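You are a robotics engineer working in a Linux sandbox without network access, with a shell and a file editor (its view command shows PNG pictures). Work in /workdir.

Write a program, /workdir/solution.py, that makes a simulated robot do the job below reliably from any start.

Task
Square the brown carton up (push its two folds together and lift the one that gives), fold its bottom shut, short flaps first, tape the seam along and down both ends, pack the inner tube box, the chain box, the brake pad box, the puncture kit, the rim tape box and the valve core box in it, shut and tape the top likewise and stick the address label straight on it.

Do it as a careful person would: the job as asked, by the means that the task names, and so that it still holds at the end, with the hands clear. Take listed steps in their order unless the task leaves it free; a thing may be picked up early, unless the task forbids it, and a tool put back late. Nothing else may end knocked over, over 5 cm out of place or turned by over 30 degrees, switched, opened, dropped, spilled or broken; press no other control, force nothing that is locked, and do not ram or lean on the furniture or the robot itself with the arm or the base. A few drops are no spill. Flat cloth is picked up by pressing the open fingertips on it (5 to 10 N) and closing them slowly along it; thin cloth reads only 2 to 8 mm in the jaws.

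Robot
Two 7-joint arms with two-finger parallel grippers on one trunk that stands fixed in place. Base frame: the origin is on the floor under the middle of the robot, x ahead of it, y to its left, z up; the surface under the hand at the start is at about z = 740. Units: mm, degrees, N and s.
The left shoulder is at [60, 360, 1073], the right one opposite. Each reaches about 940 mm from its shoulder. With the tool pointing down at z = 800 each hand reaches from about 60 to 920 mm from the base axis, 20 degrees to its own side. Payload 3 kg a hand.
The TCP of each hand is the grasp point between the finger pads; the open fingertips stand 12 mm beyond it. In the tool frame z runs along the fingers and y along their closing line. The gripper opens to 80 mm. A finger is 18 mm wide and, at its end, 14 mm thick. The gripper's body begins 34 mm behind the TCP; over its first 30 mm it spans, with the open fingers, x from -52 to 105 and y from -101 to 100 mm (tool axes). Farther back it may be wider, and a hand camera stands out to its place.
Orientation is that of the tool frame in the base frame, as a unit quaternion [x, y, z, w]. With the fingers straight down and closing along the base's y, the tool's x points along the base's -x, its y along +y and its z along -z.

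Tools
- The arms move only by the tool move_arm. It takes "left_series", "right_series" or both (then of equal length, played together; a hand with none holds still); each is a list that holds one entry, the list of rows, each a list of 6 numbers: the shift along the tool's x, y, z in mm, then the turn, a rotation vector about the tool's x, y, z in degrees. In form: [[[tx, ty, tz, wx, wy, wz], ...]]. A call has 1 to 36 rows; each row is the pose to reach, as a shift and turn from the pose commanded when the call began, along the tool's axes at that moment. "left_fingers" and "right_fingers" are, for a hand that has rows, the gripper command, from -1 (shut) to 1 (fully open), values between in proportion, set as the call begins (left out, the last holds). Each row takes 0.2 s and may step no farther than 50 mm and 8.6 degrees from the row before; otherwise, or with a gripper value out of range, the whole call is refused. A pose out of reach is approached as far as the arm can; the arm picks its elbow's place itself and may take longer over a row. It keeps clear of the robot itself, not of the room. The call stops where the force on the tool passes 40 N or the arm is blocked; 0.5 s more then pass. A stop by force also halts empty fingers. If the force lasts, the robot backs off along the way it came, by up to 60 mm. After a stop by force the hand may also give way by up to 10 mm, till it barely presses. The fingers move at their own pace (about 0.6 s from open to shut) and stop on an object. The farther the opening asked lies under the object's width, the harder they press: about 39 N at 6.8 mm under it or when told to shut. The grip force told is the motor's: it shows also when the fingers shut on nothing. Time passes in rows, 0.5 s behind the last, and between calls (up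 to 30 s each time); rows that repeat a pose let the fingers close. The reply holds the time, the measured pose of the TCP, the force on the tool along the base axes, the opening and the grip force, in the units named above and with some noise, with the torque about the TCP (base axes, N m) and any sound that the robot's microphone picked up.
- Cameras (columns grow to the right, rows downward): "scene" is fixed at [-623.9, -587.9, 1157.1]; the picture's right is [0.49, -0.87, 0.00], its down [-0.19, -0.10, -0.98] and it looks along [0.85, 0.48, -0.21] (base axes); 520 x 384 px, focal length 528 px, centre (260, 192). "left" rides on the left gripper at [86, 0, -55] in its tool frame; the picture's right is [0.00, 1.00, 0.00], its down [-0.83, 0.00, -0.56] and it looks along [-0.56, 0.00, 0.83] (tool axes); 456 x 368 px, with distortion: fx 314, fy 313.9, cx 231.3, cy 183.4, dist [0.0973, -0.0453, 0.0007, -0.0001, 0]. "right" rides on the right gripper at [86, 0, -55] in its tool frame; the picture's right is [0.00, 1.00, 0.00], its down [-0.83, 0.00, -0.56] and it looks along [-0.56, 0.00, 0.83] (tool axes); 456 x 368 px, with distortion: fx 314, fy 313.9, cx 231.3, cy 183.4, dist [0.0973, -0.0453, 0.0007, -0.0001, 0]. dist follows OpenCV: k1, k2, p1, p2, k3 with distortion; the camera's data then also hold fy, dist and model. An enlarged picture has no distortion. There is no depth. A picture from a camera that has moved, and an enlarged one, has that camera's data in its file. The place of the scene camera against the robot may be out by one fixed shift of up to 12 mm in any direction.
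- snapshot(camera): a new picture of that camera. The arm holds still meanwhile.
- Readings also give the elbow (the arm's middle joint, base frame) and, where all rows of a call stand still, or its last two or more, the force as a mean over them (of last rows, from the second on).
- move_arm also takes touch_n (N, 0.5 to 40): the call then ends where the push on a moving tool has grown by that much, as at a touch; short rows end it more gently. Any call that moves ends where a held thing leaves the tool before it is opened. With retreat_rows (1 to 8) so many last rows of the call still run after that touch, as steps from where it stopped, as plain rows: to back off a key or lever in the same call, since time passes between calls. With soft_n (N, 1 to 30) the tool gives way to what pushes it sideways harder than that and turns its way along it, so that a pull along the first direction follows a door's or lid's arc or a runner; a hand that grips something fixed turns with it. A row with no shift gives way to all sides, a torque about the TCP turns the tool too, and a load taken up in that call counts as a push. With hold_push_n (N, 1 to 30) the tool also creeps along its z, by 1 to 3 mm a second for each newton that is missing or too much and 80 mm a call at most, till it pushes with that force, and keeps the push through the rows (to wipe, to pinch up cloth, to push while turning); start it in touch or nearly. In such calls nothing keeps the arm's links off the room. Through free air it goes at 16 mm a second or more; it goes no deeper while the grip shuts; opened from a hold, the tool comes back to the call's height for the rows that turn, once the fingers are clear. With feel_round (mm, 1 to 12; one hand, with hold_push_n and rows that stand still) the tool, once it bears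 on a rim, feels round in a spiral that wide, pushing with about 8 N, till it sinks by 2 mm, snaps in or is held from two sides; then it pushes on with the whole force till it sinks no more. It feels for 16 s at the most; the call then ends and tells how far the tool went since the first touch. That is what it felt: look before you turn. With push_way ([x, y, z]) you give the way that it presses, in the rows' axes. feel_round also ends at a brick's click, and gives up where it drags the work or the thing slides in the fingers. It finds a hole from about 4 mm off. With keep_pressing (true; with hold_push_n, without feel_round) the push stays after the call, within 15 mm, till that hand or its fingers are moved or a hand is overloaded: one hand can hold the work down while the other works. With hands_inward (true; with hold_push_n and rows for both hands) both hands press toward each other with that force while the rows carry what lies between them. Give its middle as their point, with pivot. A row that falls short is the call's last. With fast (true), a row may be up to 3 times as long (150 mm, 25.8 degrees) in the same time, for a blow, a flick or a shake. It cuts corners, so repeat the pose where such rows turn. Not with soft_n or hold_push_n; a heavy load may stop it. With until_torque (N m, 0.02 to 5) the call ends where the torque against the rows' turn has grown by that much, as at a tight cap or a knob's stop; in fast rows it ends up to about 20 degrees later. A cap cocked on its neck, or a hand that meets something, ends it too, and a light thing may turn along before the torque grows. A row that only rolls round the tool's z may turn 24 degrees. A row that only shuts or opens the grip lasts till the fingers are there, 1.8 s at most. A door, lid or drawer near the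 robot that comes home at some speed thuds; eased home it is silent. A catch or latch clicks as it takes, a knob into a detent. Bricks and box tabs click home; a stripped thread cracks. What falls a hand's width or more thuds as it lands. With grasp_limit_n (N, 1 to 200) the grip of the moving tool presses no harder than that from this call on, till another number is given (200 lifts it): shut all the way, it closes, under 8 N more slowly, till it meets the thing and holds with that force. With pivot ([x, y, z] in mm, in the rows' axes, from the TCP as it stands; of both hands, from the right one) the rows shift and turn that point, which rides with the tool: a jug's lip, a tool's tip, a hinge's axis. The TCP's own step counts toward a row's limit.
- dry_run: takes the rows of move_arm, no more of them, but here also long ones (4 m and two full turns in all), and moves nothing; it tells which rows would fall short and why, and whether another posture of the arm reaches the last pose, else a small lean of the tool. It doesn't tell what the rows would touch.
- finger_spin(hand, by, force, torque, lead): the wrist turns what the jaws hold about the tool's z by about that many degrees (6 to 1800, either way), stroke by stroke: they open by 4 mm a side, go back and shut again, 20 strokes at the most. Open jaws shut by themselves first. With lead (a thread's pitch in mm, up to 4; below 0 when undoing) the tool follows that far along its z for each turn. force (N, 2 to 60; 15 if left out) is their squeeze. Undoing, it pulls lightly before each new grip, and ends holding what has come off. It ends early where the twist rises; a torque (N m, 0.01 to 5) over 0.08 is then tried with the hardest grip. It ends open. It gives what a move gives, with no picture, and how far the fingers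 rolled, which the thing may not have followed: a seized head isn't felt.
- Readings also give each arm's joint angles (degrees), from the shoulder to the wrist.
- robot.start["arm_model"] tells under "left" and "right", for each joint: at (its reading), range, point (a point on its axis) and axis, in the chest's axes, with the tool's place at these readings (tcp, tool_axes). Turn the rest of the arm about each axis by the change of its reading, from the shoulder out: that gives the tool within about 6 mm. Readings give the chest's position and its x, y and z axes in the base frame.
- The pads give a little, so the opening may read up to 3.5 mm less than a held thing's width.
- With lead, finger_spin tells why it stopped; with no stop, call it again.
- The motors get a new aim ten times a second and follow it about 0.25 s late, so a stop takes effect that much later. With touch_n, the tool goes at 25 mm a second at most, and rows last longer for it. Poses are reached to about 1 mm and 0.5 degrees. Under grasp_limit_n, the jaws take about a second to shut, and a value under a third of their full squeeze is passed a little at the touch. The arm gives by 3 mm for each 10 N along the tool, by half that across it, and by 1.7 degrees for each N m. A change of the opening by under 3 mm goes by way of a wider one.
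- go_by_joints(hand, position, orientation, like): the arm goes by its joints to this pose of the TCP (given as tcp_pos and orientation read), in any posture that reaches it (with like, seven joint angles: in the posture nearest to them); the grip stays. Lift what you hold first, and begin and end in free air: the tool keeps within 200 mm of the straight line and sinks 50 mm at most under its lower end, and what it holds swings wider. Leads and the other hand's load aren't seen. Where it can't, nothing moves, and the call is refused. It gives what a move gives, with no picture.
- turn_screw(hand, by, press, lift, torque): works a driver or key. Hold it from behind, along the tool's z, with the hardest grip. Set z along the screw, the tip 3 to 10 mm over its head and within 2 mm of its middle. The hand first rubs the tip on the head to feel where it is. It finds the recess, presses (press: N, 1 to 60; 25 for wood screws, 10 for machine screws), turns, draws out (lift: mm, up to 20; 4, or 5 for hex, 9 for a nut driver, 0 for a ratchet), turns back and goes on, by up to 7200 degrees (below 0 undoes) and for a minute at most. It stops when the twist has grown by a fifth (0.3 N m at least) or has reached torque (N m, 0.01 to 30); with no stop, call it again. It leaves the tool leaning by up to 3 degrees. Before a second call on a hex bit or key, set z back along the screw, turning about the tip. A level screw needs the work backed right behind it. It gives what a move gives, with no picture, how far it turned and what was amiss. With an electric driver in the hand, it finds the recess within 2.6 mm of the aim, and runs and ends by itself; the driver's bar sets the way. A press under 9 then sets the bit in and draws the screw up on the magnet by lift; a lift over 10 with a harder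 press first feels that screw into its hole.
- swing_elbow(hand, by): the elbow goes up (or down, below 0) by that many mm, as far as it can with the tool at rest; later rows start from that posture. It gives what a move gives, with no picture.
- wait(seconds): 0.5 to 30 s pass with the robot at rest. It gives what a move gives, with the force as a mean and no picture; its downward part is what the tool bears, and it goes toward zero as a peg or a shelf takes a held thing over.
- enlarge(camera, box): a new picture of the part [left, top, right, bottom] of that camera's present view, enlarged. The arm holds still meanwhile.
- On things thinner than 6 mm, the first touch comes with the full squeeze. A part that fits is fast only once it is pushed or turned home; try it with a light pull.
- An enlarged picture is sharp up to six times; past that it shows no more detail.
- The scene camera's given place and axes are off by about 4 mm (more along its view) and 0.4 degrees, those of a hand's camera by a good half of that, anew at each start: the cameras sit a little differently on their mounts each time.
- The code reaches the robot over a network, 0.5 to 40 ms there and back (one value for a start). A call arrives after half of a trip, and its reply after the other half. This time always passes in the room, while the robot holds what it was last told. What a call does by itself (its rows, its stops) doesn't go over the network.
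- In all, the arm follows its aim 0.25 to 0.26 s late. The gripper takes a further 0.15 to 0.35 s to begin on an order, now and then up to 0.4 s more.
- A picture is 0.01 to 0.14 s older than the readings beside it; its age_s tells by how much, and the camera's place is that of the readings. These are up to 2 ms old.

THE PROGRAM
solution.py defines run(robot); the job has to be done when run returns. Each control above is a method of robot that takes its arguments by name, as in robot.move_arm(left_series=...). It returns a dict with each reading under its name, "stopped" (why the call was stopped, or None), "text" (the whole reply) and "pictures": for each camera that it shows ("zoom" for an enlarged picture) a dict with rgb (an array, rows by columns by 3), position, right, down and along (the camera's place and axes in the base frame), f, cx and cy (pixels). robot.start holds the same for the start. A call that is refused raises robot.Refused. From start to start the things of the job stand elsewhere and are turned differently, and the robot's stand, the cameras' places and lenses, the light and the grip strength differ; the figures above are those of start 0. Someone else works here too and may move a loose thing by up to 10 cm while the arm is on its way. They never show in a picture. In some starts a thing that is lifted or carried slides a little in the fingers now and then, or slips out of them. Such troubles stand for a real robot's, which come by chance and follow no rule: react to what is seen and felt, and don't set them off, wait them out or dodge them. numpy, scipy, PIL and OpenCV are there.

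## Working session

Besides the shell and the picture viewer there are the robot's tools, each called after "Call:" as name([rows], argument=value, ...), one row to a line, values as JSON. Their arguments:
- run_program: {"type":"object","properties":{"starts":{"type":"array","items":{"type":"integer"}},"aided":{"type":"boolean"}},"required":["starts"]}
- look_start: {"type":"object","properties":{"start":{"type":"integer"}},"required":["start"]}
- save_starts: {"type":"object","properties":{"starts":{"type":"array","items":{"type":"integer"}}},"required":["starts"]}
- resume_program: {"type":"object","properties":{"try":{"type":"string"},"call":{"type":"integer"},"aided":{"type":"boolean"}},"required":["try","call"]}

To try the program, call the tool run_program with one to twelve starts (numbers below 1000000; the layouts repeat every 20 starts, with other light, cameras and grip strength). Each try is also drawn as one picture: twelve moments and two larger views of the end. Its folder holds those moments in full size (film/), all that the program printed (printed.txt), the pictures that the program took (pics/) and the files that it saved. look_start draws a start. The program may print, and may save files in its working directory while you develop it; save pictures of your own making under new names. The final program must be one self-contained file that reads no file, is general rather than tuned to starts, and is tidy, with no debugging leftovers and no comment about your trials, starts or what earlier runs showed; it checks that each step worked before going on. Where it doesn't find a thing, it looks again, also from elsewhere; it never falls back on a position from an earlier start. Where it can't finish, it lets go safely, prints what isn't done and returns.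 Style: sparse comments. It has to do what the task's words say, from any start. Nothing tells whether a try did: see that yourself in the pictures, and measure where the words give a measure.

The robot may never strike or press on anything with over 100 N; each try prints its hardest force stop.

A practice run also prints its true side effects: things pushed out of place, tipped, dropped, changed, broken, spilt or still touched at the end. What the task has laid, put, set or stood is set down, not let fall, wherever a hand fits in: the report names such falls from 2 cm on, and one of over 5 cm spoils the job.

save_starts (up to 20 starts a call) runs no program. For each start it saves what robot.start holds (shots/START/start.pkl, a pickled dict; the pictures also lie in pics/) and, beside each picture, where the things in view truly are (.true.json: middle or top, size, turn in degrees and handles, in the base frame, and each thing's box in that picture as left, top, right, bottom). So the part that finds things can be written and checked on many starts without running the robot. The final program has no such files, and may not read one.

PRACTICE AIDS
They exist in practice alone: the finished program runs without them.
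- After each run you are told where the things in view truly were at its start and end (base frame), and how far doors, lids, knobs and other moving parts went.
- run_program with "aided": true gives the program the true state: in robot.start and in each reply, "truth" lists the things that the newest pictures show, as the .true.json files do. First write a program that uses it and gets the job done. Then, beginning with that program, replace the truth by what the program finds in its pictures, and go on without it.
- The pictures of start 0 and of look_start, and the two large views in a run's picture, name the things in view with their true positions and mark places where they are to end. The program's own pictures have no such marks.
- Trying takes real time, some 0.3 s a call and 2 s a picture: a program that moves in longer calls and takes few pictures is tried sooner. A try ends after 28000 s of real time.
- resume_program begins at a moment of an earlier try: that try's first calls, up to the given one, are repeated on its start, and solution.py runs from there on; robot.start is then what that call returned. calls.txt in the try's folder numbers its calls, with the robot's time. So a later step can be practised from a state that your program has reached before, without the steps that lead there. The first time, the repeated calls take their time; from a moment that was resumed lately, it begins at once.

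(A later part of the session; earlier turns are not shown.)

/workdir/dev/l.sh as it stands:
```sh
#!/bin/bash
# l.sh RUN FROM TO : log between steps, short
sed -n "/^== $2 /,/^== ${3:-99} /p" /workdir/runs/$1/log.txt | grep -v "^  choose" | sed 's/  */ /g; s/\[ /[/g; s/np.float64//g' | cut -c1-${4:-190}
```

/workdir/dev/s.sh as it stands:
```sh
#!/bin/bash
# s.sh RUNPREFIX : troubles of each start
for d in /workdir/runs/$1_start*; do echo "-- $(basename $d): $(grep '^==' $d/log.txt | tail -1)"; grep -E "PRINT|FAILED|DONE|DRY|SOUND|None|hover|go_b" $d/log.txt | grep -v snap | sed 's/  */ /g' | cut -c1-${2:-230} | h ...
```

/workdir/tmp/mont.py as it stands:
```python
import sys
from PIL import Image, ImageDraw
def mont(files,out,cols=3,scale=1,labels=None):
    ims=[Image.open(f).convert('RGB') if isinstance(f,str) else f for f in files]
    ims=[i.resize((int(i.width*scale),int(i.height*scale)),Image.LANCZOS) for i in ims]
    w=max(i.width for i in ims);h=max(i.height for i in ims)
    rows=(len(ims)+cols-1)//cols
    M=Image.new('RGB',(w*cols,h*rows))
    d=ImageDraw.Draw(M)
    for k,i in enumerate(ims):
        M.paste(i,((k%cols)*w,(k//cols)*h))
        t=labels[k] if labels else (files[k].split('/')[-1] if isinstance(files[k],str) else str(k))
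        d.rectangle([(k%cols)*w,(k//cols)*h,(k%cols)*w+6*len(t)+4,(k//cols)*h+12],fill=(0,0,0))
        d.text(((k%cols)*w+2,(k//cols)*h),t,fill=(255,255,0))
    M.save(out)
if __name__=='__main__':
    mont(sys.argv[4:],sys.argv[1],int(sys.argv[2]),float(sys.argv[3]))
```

Call:
run_program(starts=[0,3,4,6], aided=true)

```text
start 0: the program ran to its end; ended at 641 s after 397 calls; force stops 1, the hardest at 40 N; side effects: tape gun is still touched; picture: runs/059_start0/film.png
truly, at the start (base frame, mm): brown carton middle [389.0, 147.0, 742.0], turned -82.0 degrees; inner tube box middle [421.0, 313.0, 761.0], turned 8.0 degrees; brown carton inside top [345.0, 141.0, 818.0], turned -82.0 degrees; chain box middle [358.0, 434.0, 754.0], turned 53.0 degrees; brake pad box middle [566.0, 285.0, 755.0], turned 120.0 degrees; puncture kit middle [524.0, 440.0, 751.0], turned -152.0 degrees; rim tape box middle [671.0, 271.0, 752.0], turned 128.0 degrees; valve core box middle [679.0, 371.0, 752.0], turned 153.0 degrees; address label middle [441.0, -360.0, 815.0], turned -85.0 degrees; brown carton back top flap middle [499.0, 12.0, 751.0], turned to 0.0 degrees (shut 90.0, open 0.0); brown carton back wall middle [411.0, -1.0, 751.0], turned to 178.0 degrees (shut 90.0, open 0.0); sprocket spacer middle [603.0, 555.0, 755.0], turned -90.0 degrees; brown carton front top flap middle [477.0, 160.0, 742.0], turned to 0.0 degrees (shut 90.0, open 0.0); red tape gun middle [495.0, -196.0, 769.0], turned -3.0 degrees; brown carton left top flap middle [468.0, 195.0, 748.0], turned to 0.0 degrees (shut 90.0, open 0.0); twelve-tooth sprocket middle [613.0, 640.0, 756.0], turned -90.0 degrees
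truly, at the end (base frame, mm): brown carton middle [507.0, 52.0, 792.0], turned -157.0 degrees; inner tube box middle [479.0, 118.0, 764.0], turned -67.0 degrees; chain box middle [477.0, 118.0, 799.0], turned -67.0 degrees; puncture kit middle [438.0, 71.0, 758.0], turned -69.0 degrees; rim tape box middle [407.0, 126.0, 759.0], turned 21.0 degrees; address label middle [441.0, -360.0, 815.0], turned -85.0 degrees; red tape gun middle [677.0, 147.0, 1070.0], turned 96.0 degrees; brown carton right top flap middle [407.0, 95.0, 841.0], turned to 87.7 degrees (shut 90.0, open 0.0); brown carton front top flap middle [497.0, 77.0, 871.0], turned to 43.4 degrees (shut 90.0, open 0.0); brown carton back top flap middle [454.0, 169.0, 872.0], turned to 41.7 degrees (shut 90.0, open 0.0); brown carton right wall middle [372.0, 80.0, 792.0], turned to 88.5 degrees (shut 90.0, open 0.0); brown carton left top flap middle [544.0, 150.0, 841.0], turned to 87.8 degrees (shut 90.0, open 0.0); brown carton back wall middle [445.0, 193.0, 792.0], turned to 91.5 degrees (shut 90.0, open 0.0); brown carton right bottom flap middle [407.0, 95.0, 745.0], turned to 89.7 degrees (shut 90.0, open 0.0); brown carton front bottom flap middle [492.0, 88.0, 742.0], turned to 90.0 degrees (shut 90.0, open 0.0); brown carton back bottom flap middle [459.0, 158.0, 742.0], turned to 90.0 degrees (shut 90.0, open 0.0)
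truly, parts that move: brown carton back top flap turns from 90 (shut) to 0 (open) degrees: 0 at the start, -118.9 to 90.3 on the way, 41.7 at the end; brown carton back wall turns from 90 (shut) to 0 (open) degrees: 178 at the start, 45.2 to 178 on the way, 91.5 at the end; brown carton front top flap turns from 90 (shut) to 0 (open) degrees: 0 at the start, -115.5 to 90.5 on the way, 43.4 at the end; brown carton left top flap turns from 90 (shut) to 0 (open) degrees: 0 at the start, -127.1 to 134.6 on the way, 87.8 at the end; brown carton left wall turns from 90 (shut) to 0 (open) degrees: 2 at the start, 2 to 134.8 on the way, 88.5 at the end; brown carton left bottom flap turns from 90 (shut) to 0 (open) degrees: 0 at the start, 0 to 161.4 on the way, 89.7 at the end; brown carton right top flap turns from 90 (shut) to 0 (open) degrees: -0 at the start, -122.8 to 133.7 on the way, 87.7 at the end; brown carton right wall turns from 90 (shut) to 0 (open) degrees: 2 at the start, 2 to 134.8 on the way, 88.5 at the end
square the carton: the squared carton is not to be seen
tape the bottom: stopped in row 2 (right hand): the held thing left the tool; the commanded pose is now the measured one
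tape the top: stopped in row 1 (left hand): the force on the tool passed its limit at 40 N (the readings are from after the stop); the commanded pose is now the measured one
tape the top: the right hand fell short of a pose

start 3: the program ran to its end; ended at 538 s after 327 calls; force stops 1, the hardest at 47 N; side effects: none; picture: runs/059_start3/film.png
truly, at the start (base frame, mm): brown carton middle [477.0, 198.0, 742.0], turned -87.0 degrees; inner tube box middle [482.0, 362.0, 761.0], turned 4.0 degrees; brown carton inside top [432.0, 196.0, 818.0], turned -87.0 degrees; chain box middle [464.0, 495.0, 754.0], turned 89.0 degrees; brake pad box middle [741.0, 302.0, 755.0], turned -36.0 degrees; puncture kit middle [718.0, 463.0, 751.0], turned 20.0 degrees; rim tape box middle [586.0, 462.0, 752.0], turned 34.0 degrees; valve core box middle [612.0, 377.0, 752.0], turned 158.0 degrees; address label middle [470.0, -314.0, 815.0], turned -80.0 degrees; brown carton back top flap middle [572.0, 52.0, 751.0], turned to 0.0 degrees (shut 90.0, open 0.0); red tape gun middle [586.0, -135.0, 769.0], turned -10.0 degrees; brown carton right top flap middle [570.0, 17.0, 744.0], turned to -0.0 degrees (shut 90.0, open 0.0); brown carton back wall middle [484.0, 48.0, 751.0], turned to 178.0 degrees (shut 90.0, open 0.0); sprocket spacer middle [653.0, 605.0, 755.0], turned -90.0 degrees; brown carton right bottom flap middle [401.0, 9.0, 744.0], turned to -0.0 degrees (shut 90.0, open 0.0); brown carton back bottom flap middle [395.0, 44.0, 751.0], turned to 0.0 degrees (shut 90.0, open 0.0)
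truly, at the end (base frame, mm): brown carton middle [521.0, 32.0, 792.0], turned -162.0 degrees; chain box middle [498.0, 104.0, 799.0], turned -71.0 degrees; address label middle [470.0, -314.0, 815.0], turned -80.0 degrees; brown carton back top flap middle [475.0, 155.0, 874.0], turned to 35.1 degrees (shut 90.0, open 0.0); brown carton front top flap middle [513.0, 58.0, 870.0], turned to 45.0 degrees (shut 90.0, open 0.0); red tape gun middle [524.0, -173.0, 769.0], turned -17.0 degrees; brown carton left top flap middle [565.0, 126.0, 840.0], turned to 88.5 degrees (shut 90.0, open 0.0); label feeder middle [496.0, -309.0, 777.0], turned -80.0 degrees; brown carton right top flap middle [424.0, 82.0, 840.0], turned to 88.2 degrees (shut 90.0, open 0.0); brown carton back wall middle [468.0, 176.0, 792.0], turned to 92.3 degrees (shut 90.0, open 0.0); brown carton left wall middle [601.0, 139.0, 792.0], turned to 87.7 degrees (shut 90.0, open 0.0); brown carton right wall middle [388.0, 69.0, 792.0], turned to 87.7 degrees (shut 90.0, open 0.0); brown carton front bottom flap middle [509.0, 68.0, 742.0], turned to 90.0 degrees (shut 90.0, open 0.0); brown carton back bottom flap middle [480.0, 140.0, 742.0], turned to 90.0 degrees (shut 90.0, open 0.0); brown carton right bottom flap middle [424.0, 82.0, 745.0], turned to 89.7 degrees (shut 90.0, open 0.0)
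truly, parts that move: brown carton back top flap turns from 90 (shut) to 0 (open) degrees: 0 at the start, -118.1 to 89.7 on the way, 35.1 at the end; brown carton right top flap turns from 90 (shut) to 0 (open) degrees: -0 at the start, -127.1 to 141.6 on the way, 88.2 at the end; brown carton back wall turns from 90 (shut) to 0 (open) degrees: 178 at the start, 47.2 to 178 on the way, 92.3 at the end; brown carton right bottom flap turns from 90 (shut) to 0 (open) degrees: -0 at the start, -0 to 168 on the way, 89.7 at the end; brown carton back bottom flap turns from 90 (shut) to 0 (open) degrees: 0 at the start, -1.5 to 90.3 on the way, 90 at the end; brown carton left bottom flap turns from 90 (shut) to 0 (open) degrees: 0 at the start, 0 to 169.2 on the way, 89.7 at the end; brown carton left wall turns from 90 (shut) to 0 (open) degrees: 2 at the start, 2 to 132.8 on the way, 87.7 at the end; brown carton front bottom flap turns from 90 (shut) to 0 (open) degrees: 0 at the start, -1.5 to 90.3 on the way, 90 at the end
square the carton: stopped in row 16 (left hand): the force on the tool passed its limit at 47 N (the readings are from after the stop); the commanded pose is now the measured one
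tape the top: the left hand fell short of a pose

start 4: the program ran to its end; ended at 705 s after 414 calls; force stops 1, the hardest at 40 N; side effects: none; picture: runs/059_start4/film.png
truly, at the start (base frame, mm): brown carton middle [404.0, 204.0, 742.0], turned -82.0 degrees; inner tube box middle [377.0, 395.0, 761.0], turned 9.0 degrees; brown carton inside top [360.0, 198.0, 818.0], turned -82.0 degrees; chain box middle [406.0, 530.0, 754.0], turned -107.0 degrees; brake pad box middle [512.0, 382.0, 755.0], turned 7.0 degrees; puncture kit middle [612.0, 189.0, 751.0], turned 119.0 degrees; rim tape box middle [594.0, 298.0, 752.0], turned -118.0 degrees; valve core box middle [692.0, 466.0, 752.0], turned -10.0 degrees; address label middle [488.0, -325.0, 815.0], turned -84.0 degrees; brown carton back top flap middle [512.0, 67.0, 751.0], turned to 0.0 degrees (shut 90.0, open 0.0); brown carton back wall middle [424.0, 55.0, 751.0], turned to 178.0 degrees (shut 90.0, open 0.0); red tape gun middle [483.0, -126.0, 769.0], turned 5.0 degrees; brown carton back bottom flap middle [336.0, 44.0, 751.0], turned to 0.0 degrees (shut 90.0, open 0.0); brown carton front top flap middle [492.0, 216.0, 742.0], turned to 0.0 degrees (shut 90.0, open 0.0); brown carton left top flap middle [484.0, 250.0, 748.0], turned to 0.0 degrees (shut 90.0, open 0.0); brown carton left wall middle [400.0, 239.0, 748.0], turned to 2.0 degrees (shut 90.0, open 0.0)
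truly, at the end (base frame, mm): brown carton middle [507.0, 52.0, 792.0], turned -158.0 degrees; address label middle [485.0, 90.0, 845.0], turned -68.0 degrees; brown carton back top flap middle [459.0, 157.0, 843.0], turned to 90.2 degrees (shut 90.0, open 0.0); brown carton front top flap middle [493.0, 88.0, 843.0], turned to 90.2 degrees (shut 90.0, open 0.0); brown carton right top flap middle [406.0, 97.0, 839.0], turned to 89.9 degrees (shut 90.0, open 0.0); brown carton left top flap middle [545.0, 148.0, 839.0], turned to 89.9 degrees (shut 90.0, open 0.0); brown carton back wall middle [444.0, 193.0, 792.0], turned to 92.4 degrees (shut 90.0, open 0.0); red tape gun middle [487.0, -119.0, 769.0], turned 4.0 degrees; brown carton right wall middle [372.0, 81.0, 792.0], turned to 87.6 degrees (shut 90.0, open 0.0); brown carton left wall middle [579.0, 164.0, 792.0], turned to 87.6 degrees (shut 90.0, open 0.0); label feeder middle [514.0, -322.0, 777.0], turned -84.0 degrees; leaflet middle [787.0, 151.0, 873.0], turned -94.0 degrees
truly, parts that move: brown carton back top flap turns from 90 (shut) to 0 (open) degrees: 0 at the start, -116.1 to 90.3 on the way, 90.2 at the end; brown carton back wall turns from 90 (shut) to 0 (open) degrees: 178 at the start, 45 to 178 on the way, 92.4 at the end; brown carton back bottom flap turns from 90 (shut) to 0 (open) degrees: 0 at the start, 0 to 90.3 on the way, 90 at the end; brown carton front top flap turns from 90 (shut) to 0 (open) degrees: 0 at the start, -115.9 to 90.4 on the way, 90.2 at the end; brown carton left top flap turns from 90 (shut) to 0 (open) degrees: 0 at the start, -128.1 to 139.2 on the way, 89.9 at the end; brown carton left wall turns from 90 (shut) to 0 (open) degrees: 2 at the start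, 2 to 135 on the way, 87.6 at the end; brown carton left bottom flap turns from 90 (shut) to 0 (open) degrees: 0 at the start, 0 to 162.7 on the way, 89.7 at the end; brown carton front bottom flap turns from 90 (shut) to 0 (open) degrees: 0 at the start, 0 to 90.3 on the way, 90 at the end
open the top flaps: stopped (left hand): the force on the tool passed its limit at 40 N (the readings are from after the stop); the commanded pose is now the measured one

start 6: the program ran to its end; ended at 565 s after 341 calls; force stops 0; side effects: spares carton front top is still touched; tape gun is still touched; picture: runs/059_start6/film.png
truly, at the start (base frame, mm): brown carton middle [523.0, 50.0, 742.0], turned -90.0 degrees; inner tube box middle [485.0, 224.0, 761.0], turned -27.0 degrees; brown carton inside top [478.0, 50.0, 818.0], turned -90.0 degrees; chain box middle [431.0, 352.0, 754.0], turned 154.0 degrees; brake pad box middle [736.0, 32.0, 755.0], turned -70.0 degrees; puncture kit middle [566.0, 339.0, 751.0], turned -139.0 degrees; rim tape box middle [756.0, 309.0, 752.0], turned 124.0 degrees; valve core box middle [705.0, 174.0, 752.0], turned -65.0 degrees; address label middle [523.0, -460.0, 815.0], turned -90.0 degrees; brown carton back top flap middle [612.0, -100.0, 751.0], turned to 0.0 degrees (shut 90.0, open 0.0); brown carton back wall middle [523.0, -100.0, 751.0], turned to 178.0 degrees (shut 90.0, open 0.0); brown carton right wall middle [523.0, -135.0, 744.0], turned to 2.0 degrees (shut 90.0, open 0.0); leaflet middle [887.0, -25.0, 873.0], turned -90.0 degrees; red tape gun middle [552.0, -305.0, 769.0], turned 0.0 degrees; brown carton front top flap middle [612.0, 50.0, 742.0], turned to 0.0 degrees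 (shut 90.0, open 0.0); sprocket spacer middle [653.0, 455.0, 755.0], turned -90.0 degrees
truly, at the end (base frame, mm): brown carton middle [532.0, 28.0, 792.0], turned -158.0 degrees; inner tube box middle [504.0, 96.0, 764.0], turned -68.0 degrees; chain box middle [503.0, 97.0, 799.0], turned 112.0 degrees; puncture kit middle [461.0, 48.0, 758.0], turned 107.0 degrees; rim tape box middle [429.0, 104.0, 759.0], turned 112.0 degrees; address label middle [523.0, -460.0, 815.0], turned -90.0 degrees; brown carton right top flap middle [432.0, 71.0, 840.0], turned to 88.2 degrees (shut 90.0, open 0.0); red tape gun middle [704.0, 120.0, 1049.0], turned 113.0 degrees; brown carton back top flap middle [479.0, 144.0, 871.0], turned to 42.5 degrees (shut 90.0, open 0.0); brown carton front top flap middle [522.0, 54.0, 869.0], turned to 46.9 degrees (shut 90.0, open 0.0); brown carton right wall middle [397.0, 56.0, 792.0], turned to 88.0 degrees (shut 90.0, open 0.0); brown carton back wall middle [470.0, 168.0, 792.0], turned to 92.0 degrees (shut 90.0, open 0.0); brown carton right bottom flap middle [432.0, 71.0, 745.0], turned to 89.7 degrees (shut 90.0, open 0.0); brown carton back bottom flap middle [484.0, 133.0, 742.0], turned to 90.0 degrees (shut 90.0, open 0.0); brown carton front bottom flap middle [518.0, 63.0, 742.0], turned to 90.0 degrees (shut 90.0, open 0.0); brown carton left wall middle [604.0, 141.0, 792.0], turned to 88.0 degrees (shut 90.0, open 0.0)
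truly, parts that move: brown carton back top flap turns from 90 (shut) to 0 (open) degrees: 0 at the start, -116.3 to 90.3 on the way, 42.5 at the end; brown carton back wall turns from 90 (shut) to 0 (open) degrees: 178 at the start, 45.1 to 178 on the way, 92 at the end; brown carton right wall turns from 90 (shut) to 0 (open) degrees: 2 at the start, 2 to 134.9 on the way, 88 at the end; brown carton front top flap turns from 90 (shut) to 0 (open) degrees: 0 at the start, -117.6 to 90.3 on the way, 46.9 at the end; brown carton right bottom flap turns from 90 (shut) to 0 (open) degrees: -0 at the start, -0 to 163.4 on the way, 89.7 at the end; brown carton back bottom flap turns from 90 (shut) to 0 (open) degrees: 0 at the start, 0 to 90.3 on the way, 90 at the end; brown carton right top flap turns from 90 (shut) to 0 (open) degrees: -0 at the start, -123.1 to 132.6 on the way, 88.2 at the end; brown carton left wall turns from 90 (shut) to 0 (open) degrees: 2 at the start, 2 to 134.9 on the way, 88 at the end
tape the bottom: the roller does not meet the carton
pack the chain box: stopped in row 7 (left hand): the held thing left the tool; the commanded pose is now the measured one
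tape the top: the right hand fell short of a pose
```

```bash
cd /workdir; dev/s.sh 059 260; dev/l.sh 059_start3 19 99 200 | head -40
```

```text
-- 059_start0: == 19 tape the top (call 347, 570s)
 hover [-2.3 0.1 -0.3] share 0.73
 29 find_tube None 0.2s
 32 find_tube None 0.2s
 35 find_tube None 0.1s
PRINT square the carton: the squared carton is not to be seen
 39 find_tube None 0.2s
 42 find_tube None 0.1s
 45 find_tube None 0.2s
 48 find_tube None 0.1s
 hover [-2.1 1.9 0.4] share 0.67
PRINT tape the bottom: stopped in row 2 (right hand): the held thing left the tool; the commanded pose is now the measured one
PRINT tape the top: stopped in row 1 (left hand): the force on the tool passed its limit at 40 N (the readings are from after the stop); the commanded pose is now the measured one
PRINT tape the top: the right hand fell short of a pose
FAILED Failed('the left hand fell short of a pose') [('attempt', 1487), ('recover', 1474), ('let_go', 1129), ('move', 323)]
-- 059_start3: == 19 tape the top (call 302, 508s)
 hover [-0. 2.1 -2.3] share 0.79
PRINT square the carton: stopped in row 16 (left hand): the force on the tool passed its limit at 47 N (the readings are from after the stop); the commanded pose is now the measured one
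PRINT tape the top: the left hand fell short of a pose
 322 SOUND ['heard: thud']
FAILED Dropped('stopped in row 2 (right hand): the held thing left the tool; the commanded pose is now the measured one') [('attempt', 1487), ('recover', 1474), ('let_go', 1133), ('put_gun_back', 1281), ('put', 1109), ('travel', 387), ('move', 318)]
-- 059_start4: == 21 press the label down (call 397, 680s)
 hover [4.1 1.9 0. ] share 0.64
 171 go_b 302s l [166 287 934] F[ 0. -0.9 0.7] g26 [118, 50, -76, 152, 22, 114, 16] r [504 -12 971] F[ 0.1 0.9 -0.8] g26 [40, 18, -6, 108, 15, 71, -129] stopped (left hand): the force on the tool passed its limit at 40 N (the readings are from after the stop);
PRINT open the top flaps: stopped (left hand): the force on the tool passed its limit at 40 N (the readings are from after the stop); the commanded pose is now the measured one
 179 go_b 316s r [460 65 990] F[ 0. 0. -0.4] g26 
 195 find_box puncture kit None 0.1s
 381 go_b 642s r [ 427 -356 915] F[ 0.4 -0.5 -0.3] g80 
DONE 411 703.6
-- 059_start6: == 19 tape the top (call 318, 533s)
 hover [ 0.9 1.6 -0.5] share 0.62
PRINT tape the bottom: the roller does not meet the carton
PRINT pack the chain box: stopped in row 7 (left hand): the held thing left the tool; the commanded pose is now the measured one
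PRINT tape the top: the right hand fell short of a pose
FAILED Failed('the left hand fell short of a pose') [('attempt', 1487), ('recover', 1474), ('let_go', 1129), ('move', 323)]
== 19 tape the top (call 302, 508s)
 303 move 512s r [541 -143 968] F[-0.7 -0.3 -1. ] g50 
 305 move 513s r [539 -141 887] F[0.7 0.8 0. ] g50 
 306 find_gun [714.3 -209.8 -10.1] err [-1.1 1.1] -0.1 0.2s
 307 move 515s r [539 -145 815] F[0.2 0.2 0. ] g50 
 308 move 516s r [539 -144 770] F[0.5 -0.3 0.1] g50 
 309 move 518s r [539 -143 773] F[0.3 0.5 7.2] g23 T[-36 -2 -1] 
 310 move 519s r [540 -145 829] F[0.5 0.4 -3.6] g22 T[6 30 -3] 
 311 move 521s r [538 -143 1069] F[1.4 -0.3 -5.2] g22 T[11 32 -4] 
 312 move 524s l [447 73 956] F[0.2 -0.3 0.1] g80 
 313 move 525s l [446 72 937] F[0.3 0. 0.6] g80 
 314 move 526s l [447 69 913] F[0.7 -2. 5.1] g79 
 315 move 528s l [446 69 893] F[0.4 -0.1 1.5] g44 
 316 move 529s l [446 68 883] F[1. -2.8 5.5] g30 
 317 move 530s l [446 68 875] F[-4.1 4.9 17.8] g28 
 318 move 531s l [446 67 865] F[-4.9 6.5 31.3] g29 
 319 move 532s l [446 66 864] F[-9. 4.1 37.4] g29 
PRINT tape the top: the left hand fell short of a pose
 320 move 534s l [449 66 982] F[-0.3 0. 0.4] g14 r [539 -146 1143] F[-0.1 0. -4.4] g22 T[9 31 -2] 
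 321 move 536s l [501 256 1136] F[0.1 -0.4 0.7] g14 
 322 move 538s r [542 -150 1070] F[0. 0.7 0.2] g0 
 322 SOUND ['heard: thud']
 324 move 538s l [502 256 1135] F[1.3 1. -0.1] g14 [82, -40, -56, 128, -32, 78, -50] r [543 -149 1066] F[0.3 0.1 -0.7] g0 [120, -31, -84, 117, -37, 77, 61] stopped in row 2 (right hand): the held thin
FAILED Dropped('stopped in row 2 (right hand): the held thing left the tool; the commanded pose is now the measured one') [('attempt', 1487), ('recover', 1474), ('let_go', 1133), ('put_gun_back', 1281
 left [502. 256.1 1135. ] aim [502. 256.1 1135. ] [82. -40. -56. 128. -32. 78. -50.]
 right [543.3 -149. 1066. ] aim [543.3 -149. 1066. ] [120. -31. -84. 117. -37. 77. 61.]
end C[521.0, 32.0, 792.0] y-162.0 t90 bbf=90 btf=35.1 bw=92.3 fbf=90 ftf=45 ltf=88.5 lw=87.7 rbf=89.7 rtf=88.2 rw=87.7
```

```bash
cd /workdir && dev/l.sh 059_start0 19 99 200 | head -60; dev/l.sh 059_start6 19 99 200 | head -40
```

```text
== 19 tape the top (call 347, 570s)
 348 move 574s r [450 -207 963] F[0.2 1.6 0.7] g50 
 350 move 575s r [451 -208 881] F[-0.1 -0.1 -0.1] g50 
 351 find_gun [630. -258.1 -3.9] err [-1.4 -0.8] 0.1 0.2s
 352 move 576s r [449 -212 814] F[0.3 0.2 -0.4] g50 
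 353 move 578s r [447 -212 770] F[-0.1 0.8 -0.4] g50 
 354 move 580s r [448 -211 773] F[0.6 1.4 5.5] g22 T[-32 7 -7] 
 355 move 581s r [447 -212 831] F[-0.1 0.3 -4.2] g22 T[6 28 -7] 
 356 move 583s r [448 -210 1069] F[0.5 0.3 -4. ] g22 T[11 32 -6] 
 357 move 585s l [422 96 956] F[-0.3 -0.5 0.5] g80 
 358 move 586s l [422 97 935] F[-0.3 0.2 0.2] g80 
 359 move 587s l [422 97 911] F[-0.4 0.9 0.8] g80 
 360 move 588s l [422 96 894] F[0.3 0.3 2.7] g44 
 361 move 589s l [422 96 883] F[0.6 -0.4 2.7] g30 
 362 move 591s l [422 97 871] F[1.2 0.6 4.5] g19 
 363 move 592s l [422 97 858] F[-0.7 0.7 5.7] g19 [146, -19, -115, 146, -36, 31, -96] r [447 -210 1069] F[0.4 0.5 -4.3] g22 T[6 27 -3] [77, -31, -48, 138, -30, 72, 50] stopped in row 1 (left hand): th
PRINT tape the top: stopped in row 1 (left hand): the force on the tool passed its limit at 40 N (the readings are from after the stop); the commanded pose is now the measured one
 364 move 594s l [422 96 986] F[-0.1 0. 0.4] g19 r [446 -211 1144] F[0.3 0.9 -3.9] g22 T[7 33 -3] 
 365 move 596s l [475 285 1135] F[0.5 -0.4 -0.3] g19 
 366 move 597s r [449 -213 1070] F[-0.4 0.4 -4.7] g22 T[7 30 -3] 
 368 move 599s r [449 -214 800] F[-0.2 -0.6 -4. ] g22 T[5 27 -3] 
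 369 move 601s l [476 285 1135] F[-0.6 0.8 0.1] g19 [68, -39, -47, 133, -26, 76, -57] r [449 -214 775] F[0.1 -0.4 -4. ] g22 T[9 24 -1] [66, 25, -36, 148, 27, 17, 10] stopped in row 8 (right hand): the
 370 move 603s r [448 -214 775] F[0.1 -0.1 0.1] g55 
 371 move 605s r [447 -213 884] F[0.7 -0.2 -0.2] g55 
 372 move 608s l [476 286 1105] F[0.9 0.2 -0.1] g80 r [479 -44 1107] F[0.7 -0.3 1.3] g80 
 374 find_carton [476.2 120.8 22.6 -2.2 81.5 81.8 37.5 44.2] err [2.0 -1.4] -0.4 | C[507.0, 52.0, 792.0] y-157.0 t90 btf=36.2 bw=91.5 ftf=43 ltf=87.7 lw=88.5 rtf=87.3 rw=88.5 0.9s
 375 move 613s r [448 -212 964] F[-0.3 0.3 -0.9] g50 
 377 move 614s r [448 -212 880] F[0.2 0.5 0.8] g50 
 378 find_gun [631.2 -262. -4.2] err [-2. -1.] -0.2 0.2s
 379 move 615s r [451 -217 818] F[-0.2 -1.2 1.1] g50 
 380 move 617s r [451 -216 775] F[0.2 0. 0. ] g50 
 381 move 619s r [451 -214 777] F[-0.6 2.8 4.6] g23 T[-34 0 -9] 
 382 move 621s r [450 -217 834] F[1. -0.2 -4.7] g22 T[9 27 -4] 
 383 move 623s r [449 -216 1072] F[1. 0.6 -3.5] g22 T[9 30 -6] 
 384 move 626s l [420 96 958] F[-0.6 0.6 0.2] g80 
 385 move 626s l [420 98 937] F[1.1 0. -0.1] g80 
 386 move 627s l [422 96 908] F[0.1 0.5 0.1] g80 
 387 move 628s l [422 96 893] F[0.8 0.2 1.9] g49 
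 388 move 629s l [421 97 884] F[-0.1 1.2 3.2] g35 
 389 move 631s l [422 97 871] F[1.1 -0.8 5.5] g24 
 390 move 632s l [422 96 857] F[2.2 -1.3 7.3] g20 
 391 move 633s l [422 96 856] F[-1.8 1.9 19.9] g20 
 392 move 637s r [676 94 1089] F[-0.5 1.1 -4.3] g22 T[-2 -1 7] 
 393 move 638s r [662 138 1073] F[-0.2 0. -4.3] g22 T[3 -2 8] 
PRINT tape the top: the right hand fell short of a pose
 394 move 641s l [422 97 947] F[0.1 -0.2 0. ] g20 r [662 136 1115] F[0.4 0.2 -4.1] g22 T[1 -4 8] 
FAILED Failed('the left hand fell short of a pose') [('attempt', 1487), ('recover', 1474), ('let_go', 1129), ('move', 323)]
 left [422.4 97.1 946.6] aim [422.4 97.1 946.6] [109. -20. -75. 145. -28. 44. -101.]
 right [662.3 136. 1115.3] aim [662.2 136. 1115.9] [163. -84. -91. 74. 5. 54. 91.]
end C[507.0, 52.0, 792.0] y-157.0 t90 bbf=90 btf=41.7 bw=91.5 fbf=90 ftf=43.4 ltf=87.8 rbf=89.7 rtf=87.7 rw=88.5
== 19 tape the top (call 318, 533s)
 319 move 538s r [506 -319 962] F[0.5 -0.1 -1.2] g50 
 321 move 539s r [506 -319 881] F[-1. 0.1 0.2] g50 
 322 find_gun [702.1 -354. -0.1] err [-0.8 0.2] -0.1 0.3s
 323 move 540s r [518 -321 819] F[0.4 -0.4 -0.2] g50 
 324 move 542s r [519 -320 772] F[-0.9 0.9 0. ] g50 
 325 move 544s r [520 -320 773] F[-0.1 0.7 3.4] g24 T[-21 1 7] 
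 326 move 546s r [519 -320 832] F[1.3 -0.8 -5.1] g22 T[6 27 -7] 
 327 move 547s r [517 -320 1072] F[1.1 0.2 -4.4] g22 T[6 29 -5] 
 328 move 550s l [444 73 956] F[0. -0.6 0.2] g80 
 329 move 551s l [444 74 936] F[-0.8 -0.5 0.3] g80 
 330 move 551s l [444 74 911] F[0.1 0.5 0.9] g80 
 331 move 553s l [443 73 893] F[-0.4 0.7 0.6] g45 
 332 move 554s l [444 73 883] F[0.2 0.2 4. ] g30 
 333 move 555s l [444 73 871] F[0.8 0.2 4.3] g20 
 334 move 556s l [444 73 856] F[-0.9 -0.4 9.1] g15 
 335 move 558s l [444 73 856] F[-4.4 4.1 17. ] g15 
 336 move 562s r [701 67 1089] F[-0.4 0.1 -4.8] g22 T[0 -4 7] 
 337 move 563s r [688 111 1074] F[-0.4 0.8 -4.8] g22 T[1 -1 8] 
PRINT tape the top: the right hand fell short of a pose
 338 move 564s l [443 74 908] F[-0.4 -1.1 0.6] g14 r [689 111 1094] F[-0.1 -0.4 -4.1] g22 T[-5 -1 10] 
FAILED Failed('the left hand fell short of a pose') [('attempt', 1487), ('recover', 1474), ('let_go', 1129), ('move', 323)]
 left [443.3 73.5 908.5] aim [443.3 73.5 908.5] [17. 4. 20. 141. -2. 35. -119.]
 right [689.3 110.6 1093.7] aim [689.3 110.7 1094.3] [164. -86. -92. 69. 4. 59. 90.]
end C[532.0, 28.0, 792.0] y-158.0 t90 bbf=90 btf=42.5 bw=92 fbf=90 ftf=46.9 lw=88 rbf=89.7 rtf=88.2 rw=88
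```

```bash
cd /workdir && dev/l.sh 059_start0 1 2 170 | grep -v None | head -42; dev/l.sh 059_start3 1 2 230 | head -30; grep choose runs/059_start[03]/log.txt | head -20 | cut -c1-150
```

```text
== 1 square the carton (call 10, 10s)
 11 move 20s l [399 234 1036] F[0.1 0.3 0. ] g80 r [398 -93 1035] F[0.4 -0.9 -0.3] g80 
 13 find_flat [388.6 147. 8.6] err [-0.4 -0. ] 0.6 0.3s
 14 move 25s l [355 250 881] F[-0.3 -0.2 0.1] g40 r [402 -63 890] F[0.4 -0.2 -0.3] g80 
 16 move 26s l [354 248 816] F[-0.2 -0.1 0.2] g40 r [403 -64 828] F[-0.4 -0.6 1.2] g80 
 hover [-2.3 0.1 -0.3] share 0.73
 19 move 28s l [352 270 764] F[-2.4 -0.7 4.1] g40 r [406 -82 776] F[-0.3 -0.9 0.1] g80 
 20 move 30s l [354 268 763] F[-7.7 -0.6 19.5] g39 r [405 -82 768] F[0.3 0.1 0.5] g80 
 21 move 32s l [356 256 760] F[0. 1.7 16.1] g40 r [403 -70 768] F[1.8 -5.6 0.1] g80 
 22 move 40s l [372 143 880] F[-0.7 0.8 0.3] g40 r [405 -80 922] F[0. 0.5 0. ] g80 
 23 move 42s l [377 116 891] F[0.4 0.2 -1.1] g40 r [398 -42 934] F[0.4 0.5 -0.6] g80 
 24 move 46s l [369 162 775] F[0.2 0.2 0.6] g40 r [397 -28 918] F[-0.1 -0.2 0.7] g80 
 25 move 49s l [367 171 765] F[-0.5 -0.5 2.3] g40 r [401 -58 924] F[0.5 -0.9 0.5] g80 
 26 move 50s l [368 172 865] F[1.1 0.2 -0.6] g40 r [410 -116 964] F[0.1 0.6 0.5] g80 
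 27 move 53s l [405 204 1114] F[0.7 0.3 -0.4] g80 r [404 -125 1117] F[0.1 1. 0.1] g80 
 30 move 55s l [488 214 1156] F[-0.6 -1.1 -0.1] g80 r [323 -139 1155] F[-0.2 -0.3 0.5] g80 
 33 move 58s l [338 220 1155] F[0. 0.2 0.8] g80 r [472 -145 1153] F[-0.3 0.2 0.9] g80 
PRINT square the carton: the squared carton is not to be seen
 36 move 59s l [338 220 1175] F[0.2 -0.4 -0.7] g80 r [473 -147 1174] F[-0.5 -0.3 0.6] g80 
 37 move 60s l [404 204 1114] F[-0.1 -0.2 -0.1] g80 r [404 -125 1115] F[-1. 0.7 0.2] g80 
 40 move 62s l [487 215 1154] F[-0.3 -0.5 -0.1] g80 r [322 -138 1154] F[0.4 0.3 -0.2] g80 
 43 move 64s l [340 220 1154] F[0. -1.1 -0.5] g80 r [474 -143 1154] F[0.7 -0.1 0.2] g80 
 46 move 66s l [405 202 1113] F[-0.2 -0.4 -0.1] g80 r [404 -126 1114] F[1.3 -0.2 0.1] g80 
 49 move 67s l [400 238 1036] F[-0.9 0.4 1.1] g80 r [398 -93 1037] F[-0.8 0.8 -0.3] g80 
 51 find_flat [390.5 135.2 8.9] err [-0.5 -0.8] -0.1 0.4s
 52 move 71s l [357 238 942] F[0. 0. -0.1] g40 r [373 -109 946] F[-0.7 0.3 -0.6] g80 
 54 move 73s l [358 237 817] F[-0.1 1.3 -0.4] g40 r [370 -108 822] F[0.4 0.2 0.1] g80 
 hover [-2.1 1.9 0.4] share 0.67
 57 move 75s l [355 257 765] F[0.9 -0.7 -0.3] g40 r [375 -128 770] F[0.9 0. -0.3] g80 
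 58 move 76s l [355 257 756] F[-0.1 0.1 -0.9] g40 r [375 -127 762] F[0.1 -0.1 0.8] g80 
 59 move 78s l [355 249 756] F[-4.2 18.2 3.4] g40 r [374 -119 762] F[2.9 -16.2 2.5] g80 
 60 move 86s l [371 147 882] F[0.6 2.5 -0.4] g40 r [406 -78 920] F[-0.2 -1.1 0.7] g80 
 61 move 88s l [376 123 894] F[0.2 3.4 3.1] g40 r [400 -34 932] F[-0.5 -1. 2.7] g80 
 62 move 93s l [368 168 776] F[-0.4 0.9 -1.3] g40 r [397 -20 917] F[-0.1 -1.4 0.4] g80 
 63 move 95s l [366 178 766] F[0. 0.9 0.1] g40 r [403 -50 923] F[0.3 0.2 0.8] g80 
 64 move 96s l [367 179 866] F[0.5 -0.1 0.5] g40 r [411 -106 964] F[0.3 1. 0. ] g80 
 65 move 99s l [404 213 1115] F[-0.3 0.3 0.1] g80 r [406 -118 1115] F[-0.5 -0.1 -0.1] g80 
 67 find_tube [407.2 43. 9.2 -10.4] err [16.2 -93. ] 0.2 C[391.0, 136.0, 742.0] y-81.0 t0 bbf=0.9 btf=0 bw=98.4 ltf=0 lw=81.6 rbf=-0.1 rtf=-0 rw=81.6 0.2s
== 2 stand it bottom up (call 67, 99s)
== 1 square the carton (call 10, 9s)
 11 move 20s l [483 287 1037] F[-0.6 -0.8 -0.7] g80 r [485 -39 1036] F[0.3 -1.8 0.2] g80 
 13 find_flat [476.6 194.6 3. ] err [-0.4 -3.4] -0.0 0.3s
 14 move 23s l [491 303 883] F[0.2 0.3 -0.7] g40 r [467 -43 885] F[0.3 -1.4 -0.8] g80 
 16 move 24s l [491 303 817] F[-1. -0.9 -0.5] g40 r [466 -45 822] F[-0.3 0.2 0.2] g80 
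 hover [-0. 2.1 -2.3] share 0.79
 19 move 26s l [489 322 763] F[0.3 -0.3 -0.1] g40 r [469 -62 770] F[0.2 -0.2 0.5] g80 
 20 move 27s l [489 322 754] F[-0.3 0.9 0.1] g40 r [468 -60 761] F[0.1 -0.2 0.9] g80 
 21 move 29s l [489 314 755] F[-1.7 16.3 0.6] g40 r [469 -54 761] F[2.2 -16.3 1.6] g80 
 22 move 37s l [495 212 881] F[-0.1 1.3 0.1] g40 r [506 -15 920] F[-1.3 -1.8 1.3] g80 
 23 move 39s l [497 186 891] F[-0.9 1.4 -1. ] g40 r [503 28 932] F[0.2 -1.3 2.9] g80 
 24 move 43s l [497 231 802] F[0.9 -0.2 -1. ] g40 [-16, 21, 25, 142, 71, 31, -146] r [502 47 919] F[0. 1. 3.] g80 [38, 17, 3, 124, 36, 30, 8] stopped in row 16 (left hand): the force on the tool passed its limit at 47 N (the readi
PRINT square the carton: stopped in row 16 (left hand): the force on the tool passed its limit at 47 N (the readings are from after the stop); the commanded pose is now the measured one
 25 move 45s l [496 249 970] F[-1.1 -0.5 -0.7] g40 r [502 39 970] F[-0.3 0. -0.3] g80 
 26 move 49s l [480 271 1115] F[-1. -0.9 0.1] g80 r [480 -61 1115] F[-0.8 0.2 -0.2] g80 
 28 find_tube [493.7 95.8 3.1 -10.9] err [16.7 -102.2] 0.1 C[477.0, 198.0, 742.0] y-87.0 t0 bbf=0.3 btf=0 bw=100.8 lbf=-0 lw=79.2 rbf=-0 rtf=-0 rw=79.2 0.2s
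 29 move 50s l [496 260 1115] F[0.3 -1.4 -0.1] g80 r [495 -69 1114] F[-0.1 -0.3 1.2] g80 
 31 find_tube [494. 95.6 3.1 -11.1] err [17. -102.4] 0.1 C[477.0, 198.0, 742.0] y-87.0 t0 bbf=0.3 btf=0 bw=100.8 ltf=-0 lw=79.2 rbf=-0 rtf=-0 rw=79.2 0.2s
== 2 stand it bottom up (call 31, 50s)
runs/059_start0/log.txt:  choose (np.float64(5.686904336019595), (-18, 0))
runs/059_start0/log.txt:  choose (np.float64(3.2841926091052125), -25)
runs/059_start0/log.txt:  choose (np.float64(1.6666666666666667), -25)
runs/059_start0/log.txt:  choose (np.float64(4.526237408556714), -15)
runs/059_start0/log.txt:  choose (np.float64(1.6666666666666667), -25)
runs/059_start0/log.txt:  choose (np.float64(1.7969080761884346), -25)
runs/059_start0/log.txt:  choose (np.float64(1.6666666666666667), -25)
runs/059_start0/log.txt:  choose (np.float64(1.6666666666666667), -25)
runs/059_start0/log.txt:  choose (np.float64(1.6666666666666667), -25)
runs/059_start0/log.txt:  choose (np.float64(4.130241409521768), 110)
runs/059_start0/log.txt:  choose (np.float64(4.817916666666667), (-18, 60))
runs/059_start0/log.txt:  choose (np.float64(2.261435164491579), -25)
runs/059_start0/log.txt:  choose (np.float64(1.6666666666666667), -25)
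runs/059_start0/log.txt:  choose (np.float64(3.8147429365745036), -15)
runs/059_start0/log.txt:  choose (np.float64(1.6666666666666667), -25)
runs/059_start0/log.txt:  choose (np.float64(1.6666666666666667), -25)
runs/059_start0/log.txt:  choose (np.float64(1.6666666666666667), -25)
runs/059_start0/log.txt:  choose (np.float64(1.6666666666666667), -25)
runs/059_start0/log.txt:  choose (np.float64(1.6666666666666667), -25)
runs/059_start0/log.txt:  choose (np.float64(3.928101831158246), 90)
```

View /workdir/runs/059_start0/film.png

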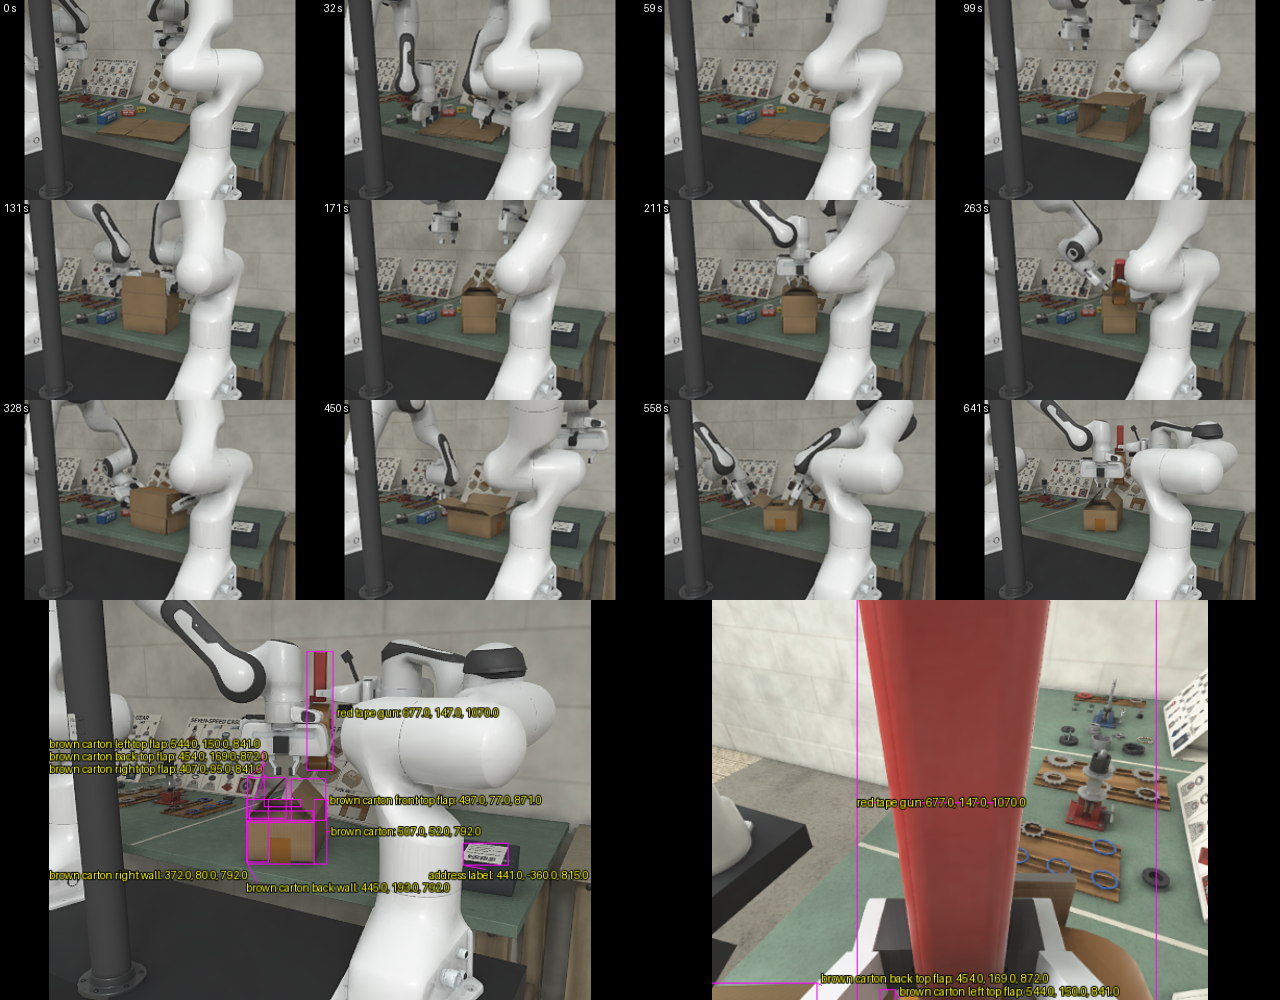

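```bash
cd /workdir && dev/l.sh 059_start4 8 9 250 | head -24; dev/l.sh 059_start6 6 7 130 | head -52
```

```text
== 8 open the top flaps (call 169, 294s)
 170 move 299s l [308 172 971] F[0.5 0.1 0.1] g26 r [504 -11 970] F[-0.2 -0.8 -0.1] g26 
 171 go_b 302s l [166 287 934] F[0. -0.9 0.7] g26 [118, 50, -76, 152, 22, 114, 16] r [504 -12 971] F[0.1 0.9 -0.8] g26 [40, 18, -6, 108, 15, 71, -129] stopped (left hand): the force on the tool passed its limit at 40 N (the readings are from after th
PRINT open the top flaps: stopped (left hand): the force on the tool passed its limit at 40 N (the readings are from after the stop); the commanded pose is now the measured one
 172 move 304s l [182 277 984] F[-1.5 -0.9 0.2] g26 r [511 -15 990] F[0.1 -0.6 0.4] g26 
 173 move 309s l [402 234 1105] F[0.2 -0.3 -1.2] g80 r [399 -95 1105] F[-0.6 0.5 -1. ] g80 
 175 find_carton [399.5 65.5 89.6 -2.8 -12. -3.5 -1. 0.3] err [5.0 1.7] -0.4 | C[478.0, 70.0, 792.0] y-90.0 t90 btf=1.2 ftf=0.8 ltf=1.5 lw=87.6 rtf=-0 rw=87.6 0.7s
 176 move 314s l [340 66 962] F[0.6 0.9 -1.3] g26 r [462 69 958] F[0.2 0.2 -0.7] g26 
 178 move 314s r [463 67 988] F[-0.2 0. -1.1] g26 
 179 go_b 316s r [460 65 990] F[0. 0. -0.4] g26 
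 180 move 317s l [339 67 910] F[0.1 0.2 0.9] g26 r [460 65 909] F[0. 0.2 -0.1] g26 
 181 move 320s l [270 66 834] F[-1.8 0.1 4.9] g26 r [531 65 834] F[-0.9 -3.1 5.2] g26 
 182 move 322s l [281 66 893] F[-0.4 0.3 -0.5] g26 r [519 64 891] F[-1. -0.2 0.1] g26 
 183 move 326s l [398 162 958] F[-0.3 -0.7 0.2] g26 r [399 -28 958] F[-0.4 0.3 0. ] g26 
 185 move 326s l [398 163 898] F[-0.2 -2.2 1.5] g26 r [398 -29 897] F[-0.9 0.8 0.8] g26 
 186 move 330s l [399 226 824] F[-0.2 0.4 4. ] g26 r [400 -94 826] F[0.2 0.1 3.5] g26 
 187 move 332s l [398 211 888] F[-0.3 0.8 -0.5] g26 r [401 -78 890] F[0.2 0.2 -0.3] g26 
 188 move 334s l [399 228 1108] F[0. -0.1 -0.5] g80 r [398 -101 1106] F[-0.4 0.6 -0.1] g80 
 190 find_carton [399. 66.3 87.5 -2. -73.5 -66.3 -59.6 -56.4] err [5.1 1.1] 0.5 | C[477.0, 68.0, 792.0] y-93.0 t90 btf=-59.8 ftf=-59.8 ltf=-67.2 lw=87.6 rtf=-64.1 rw=87.6 1.2s
== 9 pack the puncture kit (call 190, 334s)
== 6 tape the bottom (call 72, 128s)
 73 move 132s r [506 -318 1039] F[-0.2 0.3 -0.4] g50 
 75 move 134s r [507 -320 884] F[0.3 0.8 0.6] g50 
 76 find_gun [689.9 -351.6 0. ] err [-2.1 1.4] 0.0 0.3s
 77 move 135s r [506 -317 816] F[0.1 -0.3 -0.2] g50 
 78 move 136s r [505 -316 771] F[-1.1 0.3 -0.3] g50 
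 79 move 139s r [506 -316 772] F[0.2 0.7 2.6] g23 T[-19 -2 -1] 
 80 move 140s r [505 -316 830] F[-0.6 -0.1 -5. ] g22 T[9 30 -2] 
 81 move 142s r [505 -314 1070] F[-0.6 0. -4.3] g22 T[8 29 -3] 
 82 move 144s l [477 -83 1032] F[0.1 0.5 0.6] g80 
 83 move 145s l [477 -83 1012] F[-0.1 0. -0.3] g80 
 84 move 146s l [477 -82 973] F[-0.1 0.1 0.7] g80 
 85 move 147s l [478 -83 965] F[1.1 -0.4 1.8] g64 
 86 move 148s l [478 -82 957] F[1. -0.3 3.1] g53 
 87 move 150s l [477 -82 947] F[0.8 0.6 7.6] g42 
 88 move 151s l [478 -83 936] F[0.6 0.6 7.4] g40 
 89 move 152s l [477 -83 931] F[0.7 0.4 9.7] g39 
 90 move 156s r [731 -49 1164] F[-0.6 0.2 -3.8] g22 T[0 -2 7] 
 91 move 159s r [674 36 1048] F[0. -0.1 -3.6] g22 T[-5 -3 7] 
 92 move 160s r [671 35 1049] F[-0.2 0.7 -3.9] g22 T[-1 -3 7] 
 93 move 160s r [669 33 1048] F[0.2 1. -3.7] g22 T[-1 0 9] 
 94 move 162s r [667 32 1049] F[0.6 0. -5.2] g22 T[-3 -1 10] 
 95 move 162s r [665 30 1048] F[0.3 0.3 -4.2] g22 T[-3 -3 11] 
 96 move 163s r [663 30 1049] F[1.3 0.6 -4.1] g22 T[-1 -8 -21] 
 97 move 164s r [662 29 1048] F[2.3 1.4 -4.3] g22 T[-6 3 -47] 
 98 move 165s r [660 27 1049] F[3.8 2.4 -4.6] g22 T[-14 1 -74] 
 99 move 168s r [659 26 1101] F[3. 1.4 -4.3] g22 T[-6 -2 -68] 
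 100 move 170s r [652 22 1115] F[4.5 2.2 -0.8] g22 T[2 -2 -75] 
 101 move 171s r [645 18 1116] F[4.7 3. 0.8] g23 T[-4 4 -90] 
 102 move 172s r [634 12 1116] F[4.9 3.4 4.1] g24 T[2 -2 -103] 
 103 move 173s r [623 6 1117] F[5.5 3.4 5.9] g25 
 104 move 177s l [511 16 975] F[0.1 -1.1 -0.1] g39 
 105 move 179s l [512 16 933] F[1.1 1.4 11.4] g50 
 106 move 181s r [592 -14 1112] F[-0.3 -0.5 -3.7] g22 T[1 -4 7] 
 107 move 183s r [530 -50 1115] F[4.4 1.9 1.2] g24 T[-13 5 -94] 
 108 move 187s r [453 -96 1107] F[-0.2 0.8 1.5] g25 
 109 move 190s r [376 -142 1084] F[-1.2 -0.7 0.7] g24 T[4 -4 -29] 
 110 move 192s r [325 -172 1053] F[0. 0.2 -0.2] g24 T[1 -2 -29] 
 111 move 197s r [299 -189 1022] F[-1.4 0.6 4.9] g27 
 112 move 198s r [300 -188 1022] F[-0.7 -0.5 4.9] g27 
 113 move 199s r [302 -187 1022] F[-1. -1. 5.3] g27 
 114 move 200s r [302 -186 1022] F[-0.7 -0.2 5.8] g27 
 115 move 201s r [303 -186 1022] F[-0.9 -0.5 5.3] g27 
 116 move 202s r [304 -185 1021] F[-1.9 0.4 5.9] g27 
 117 move 202s r [305 -184 1022] F[0.2 -0.9 5.6] g27 
 118 move 203s r [306 -183 1021] F[-1.6 -0.4 5.4] g28 
 119 move 204s r [308 -183 1022] F[-0.9 -0.3 5. ] g28 
 120 move 205s r [309 -182 1021] F[-0.6 -0.2 4.9] g28 
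 121 move 206s r [310 -182 1021] F[-0.8 -0.1 6.1] g28 
 122 move 207s r [311 -181 1022] F[0.3 -0.6 5. ] g28 
 123 move 208s r [312 -180 1021] F[-0.4 -0.9 5.2] g28 
 124 move 209s r [314 -179 1021] F[-0.8 -1.3 4.9] g28 
```

```bash
cd /workdir && ls runs/059_start*/z*.png && python3 tmp/mont.py tmp/m.png 2 1 runs/059_start*/z*.png
```

```text
runs/059_start0/z193.png
runs/059_start3/z145.png
runs/059_start4/z141.png
runs/059_start4/z378.png
runs/059_start6/z145.png
```

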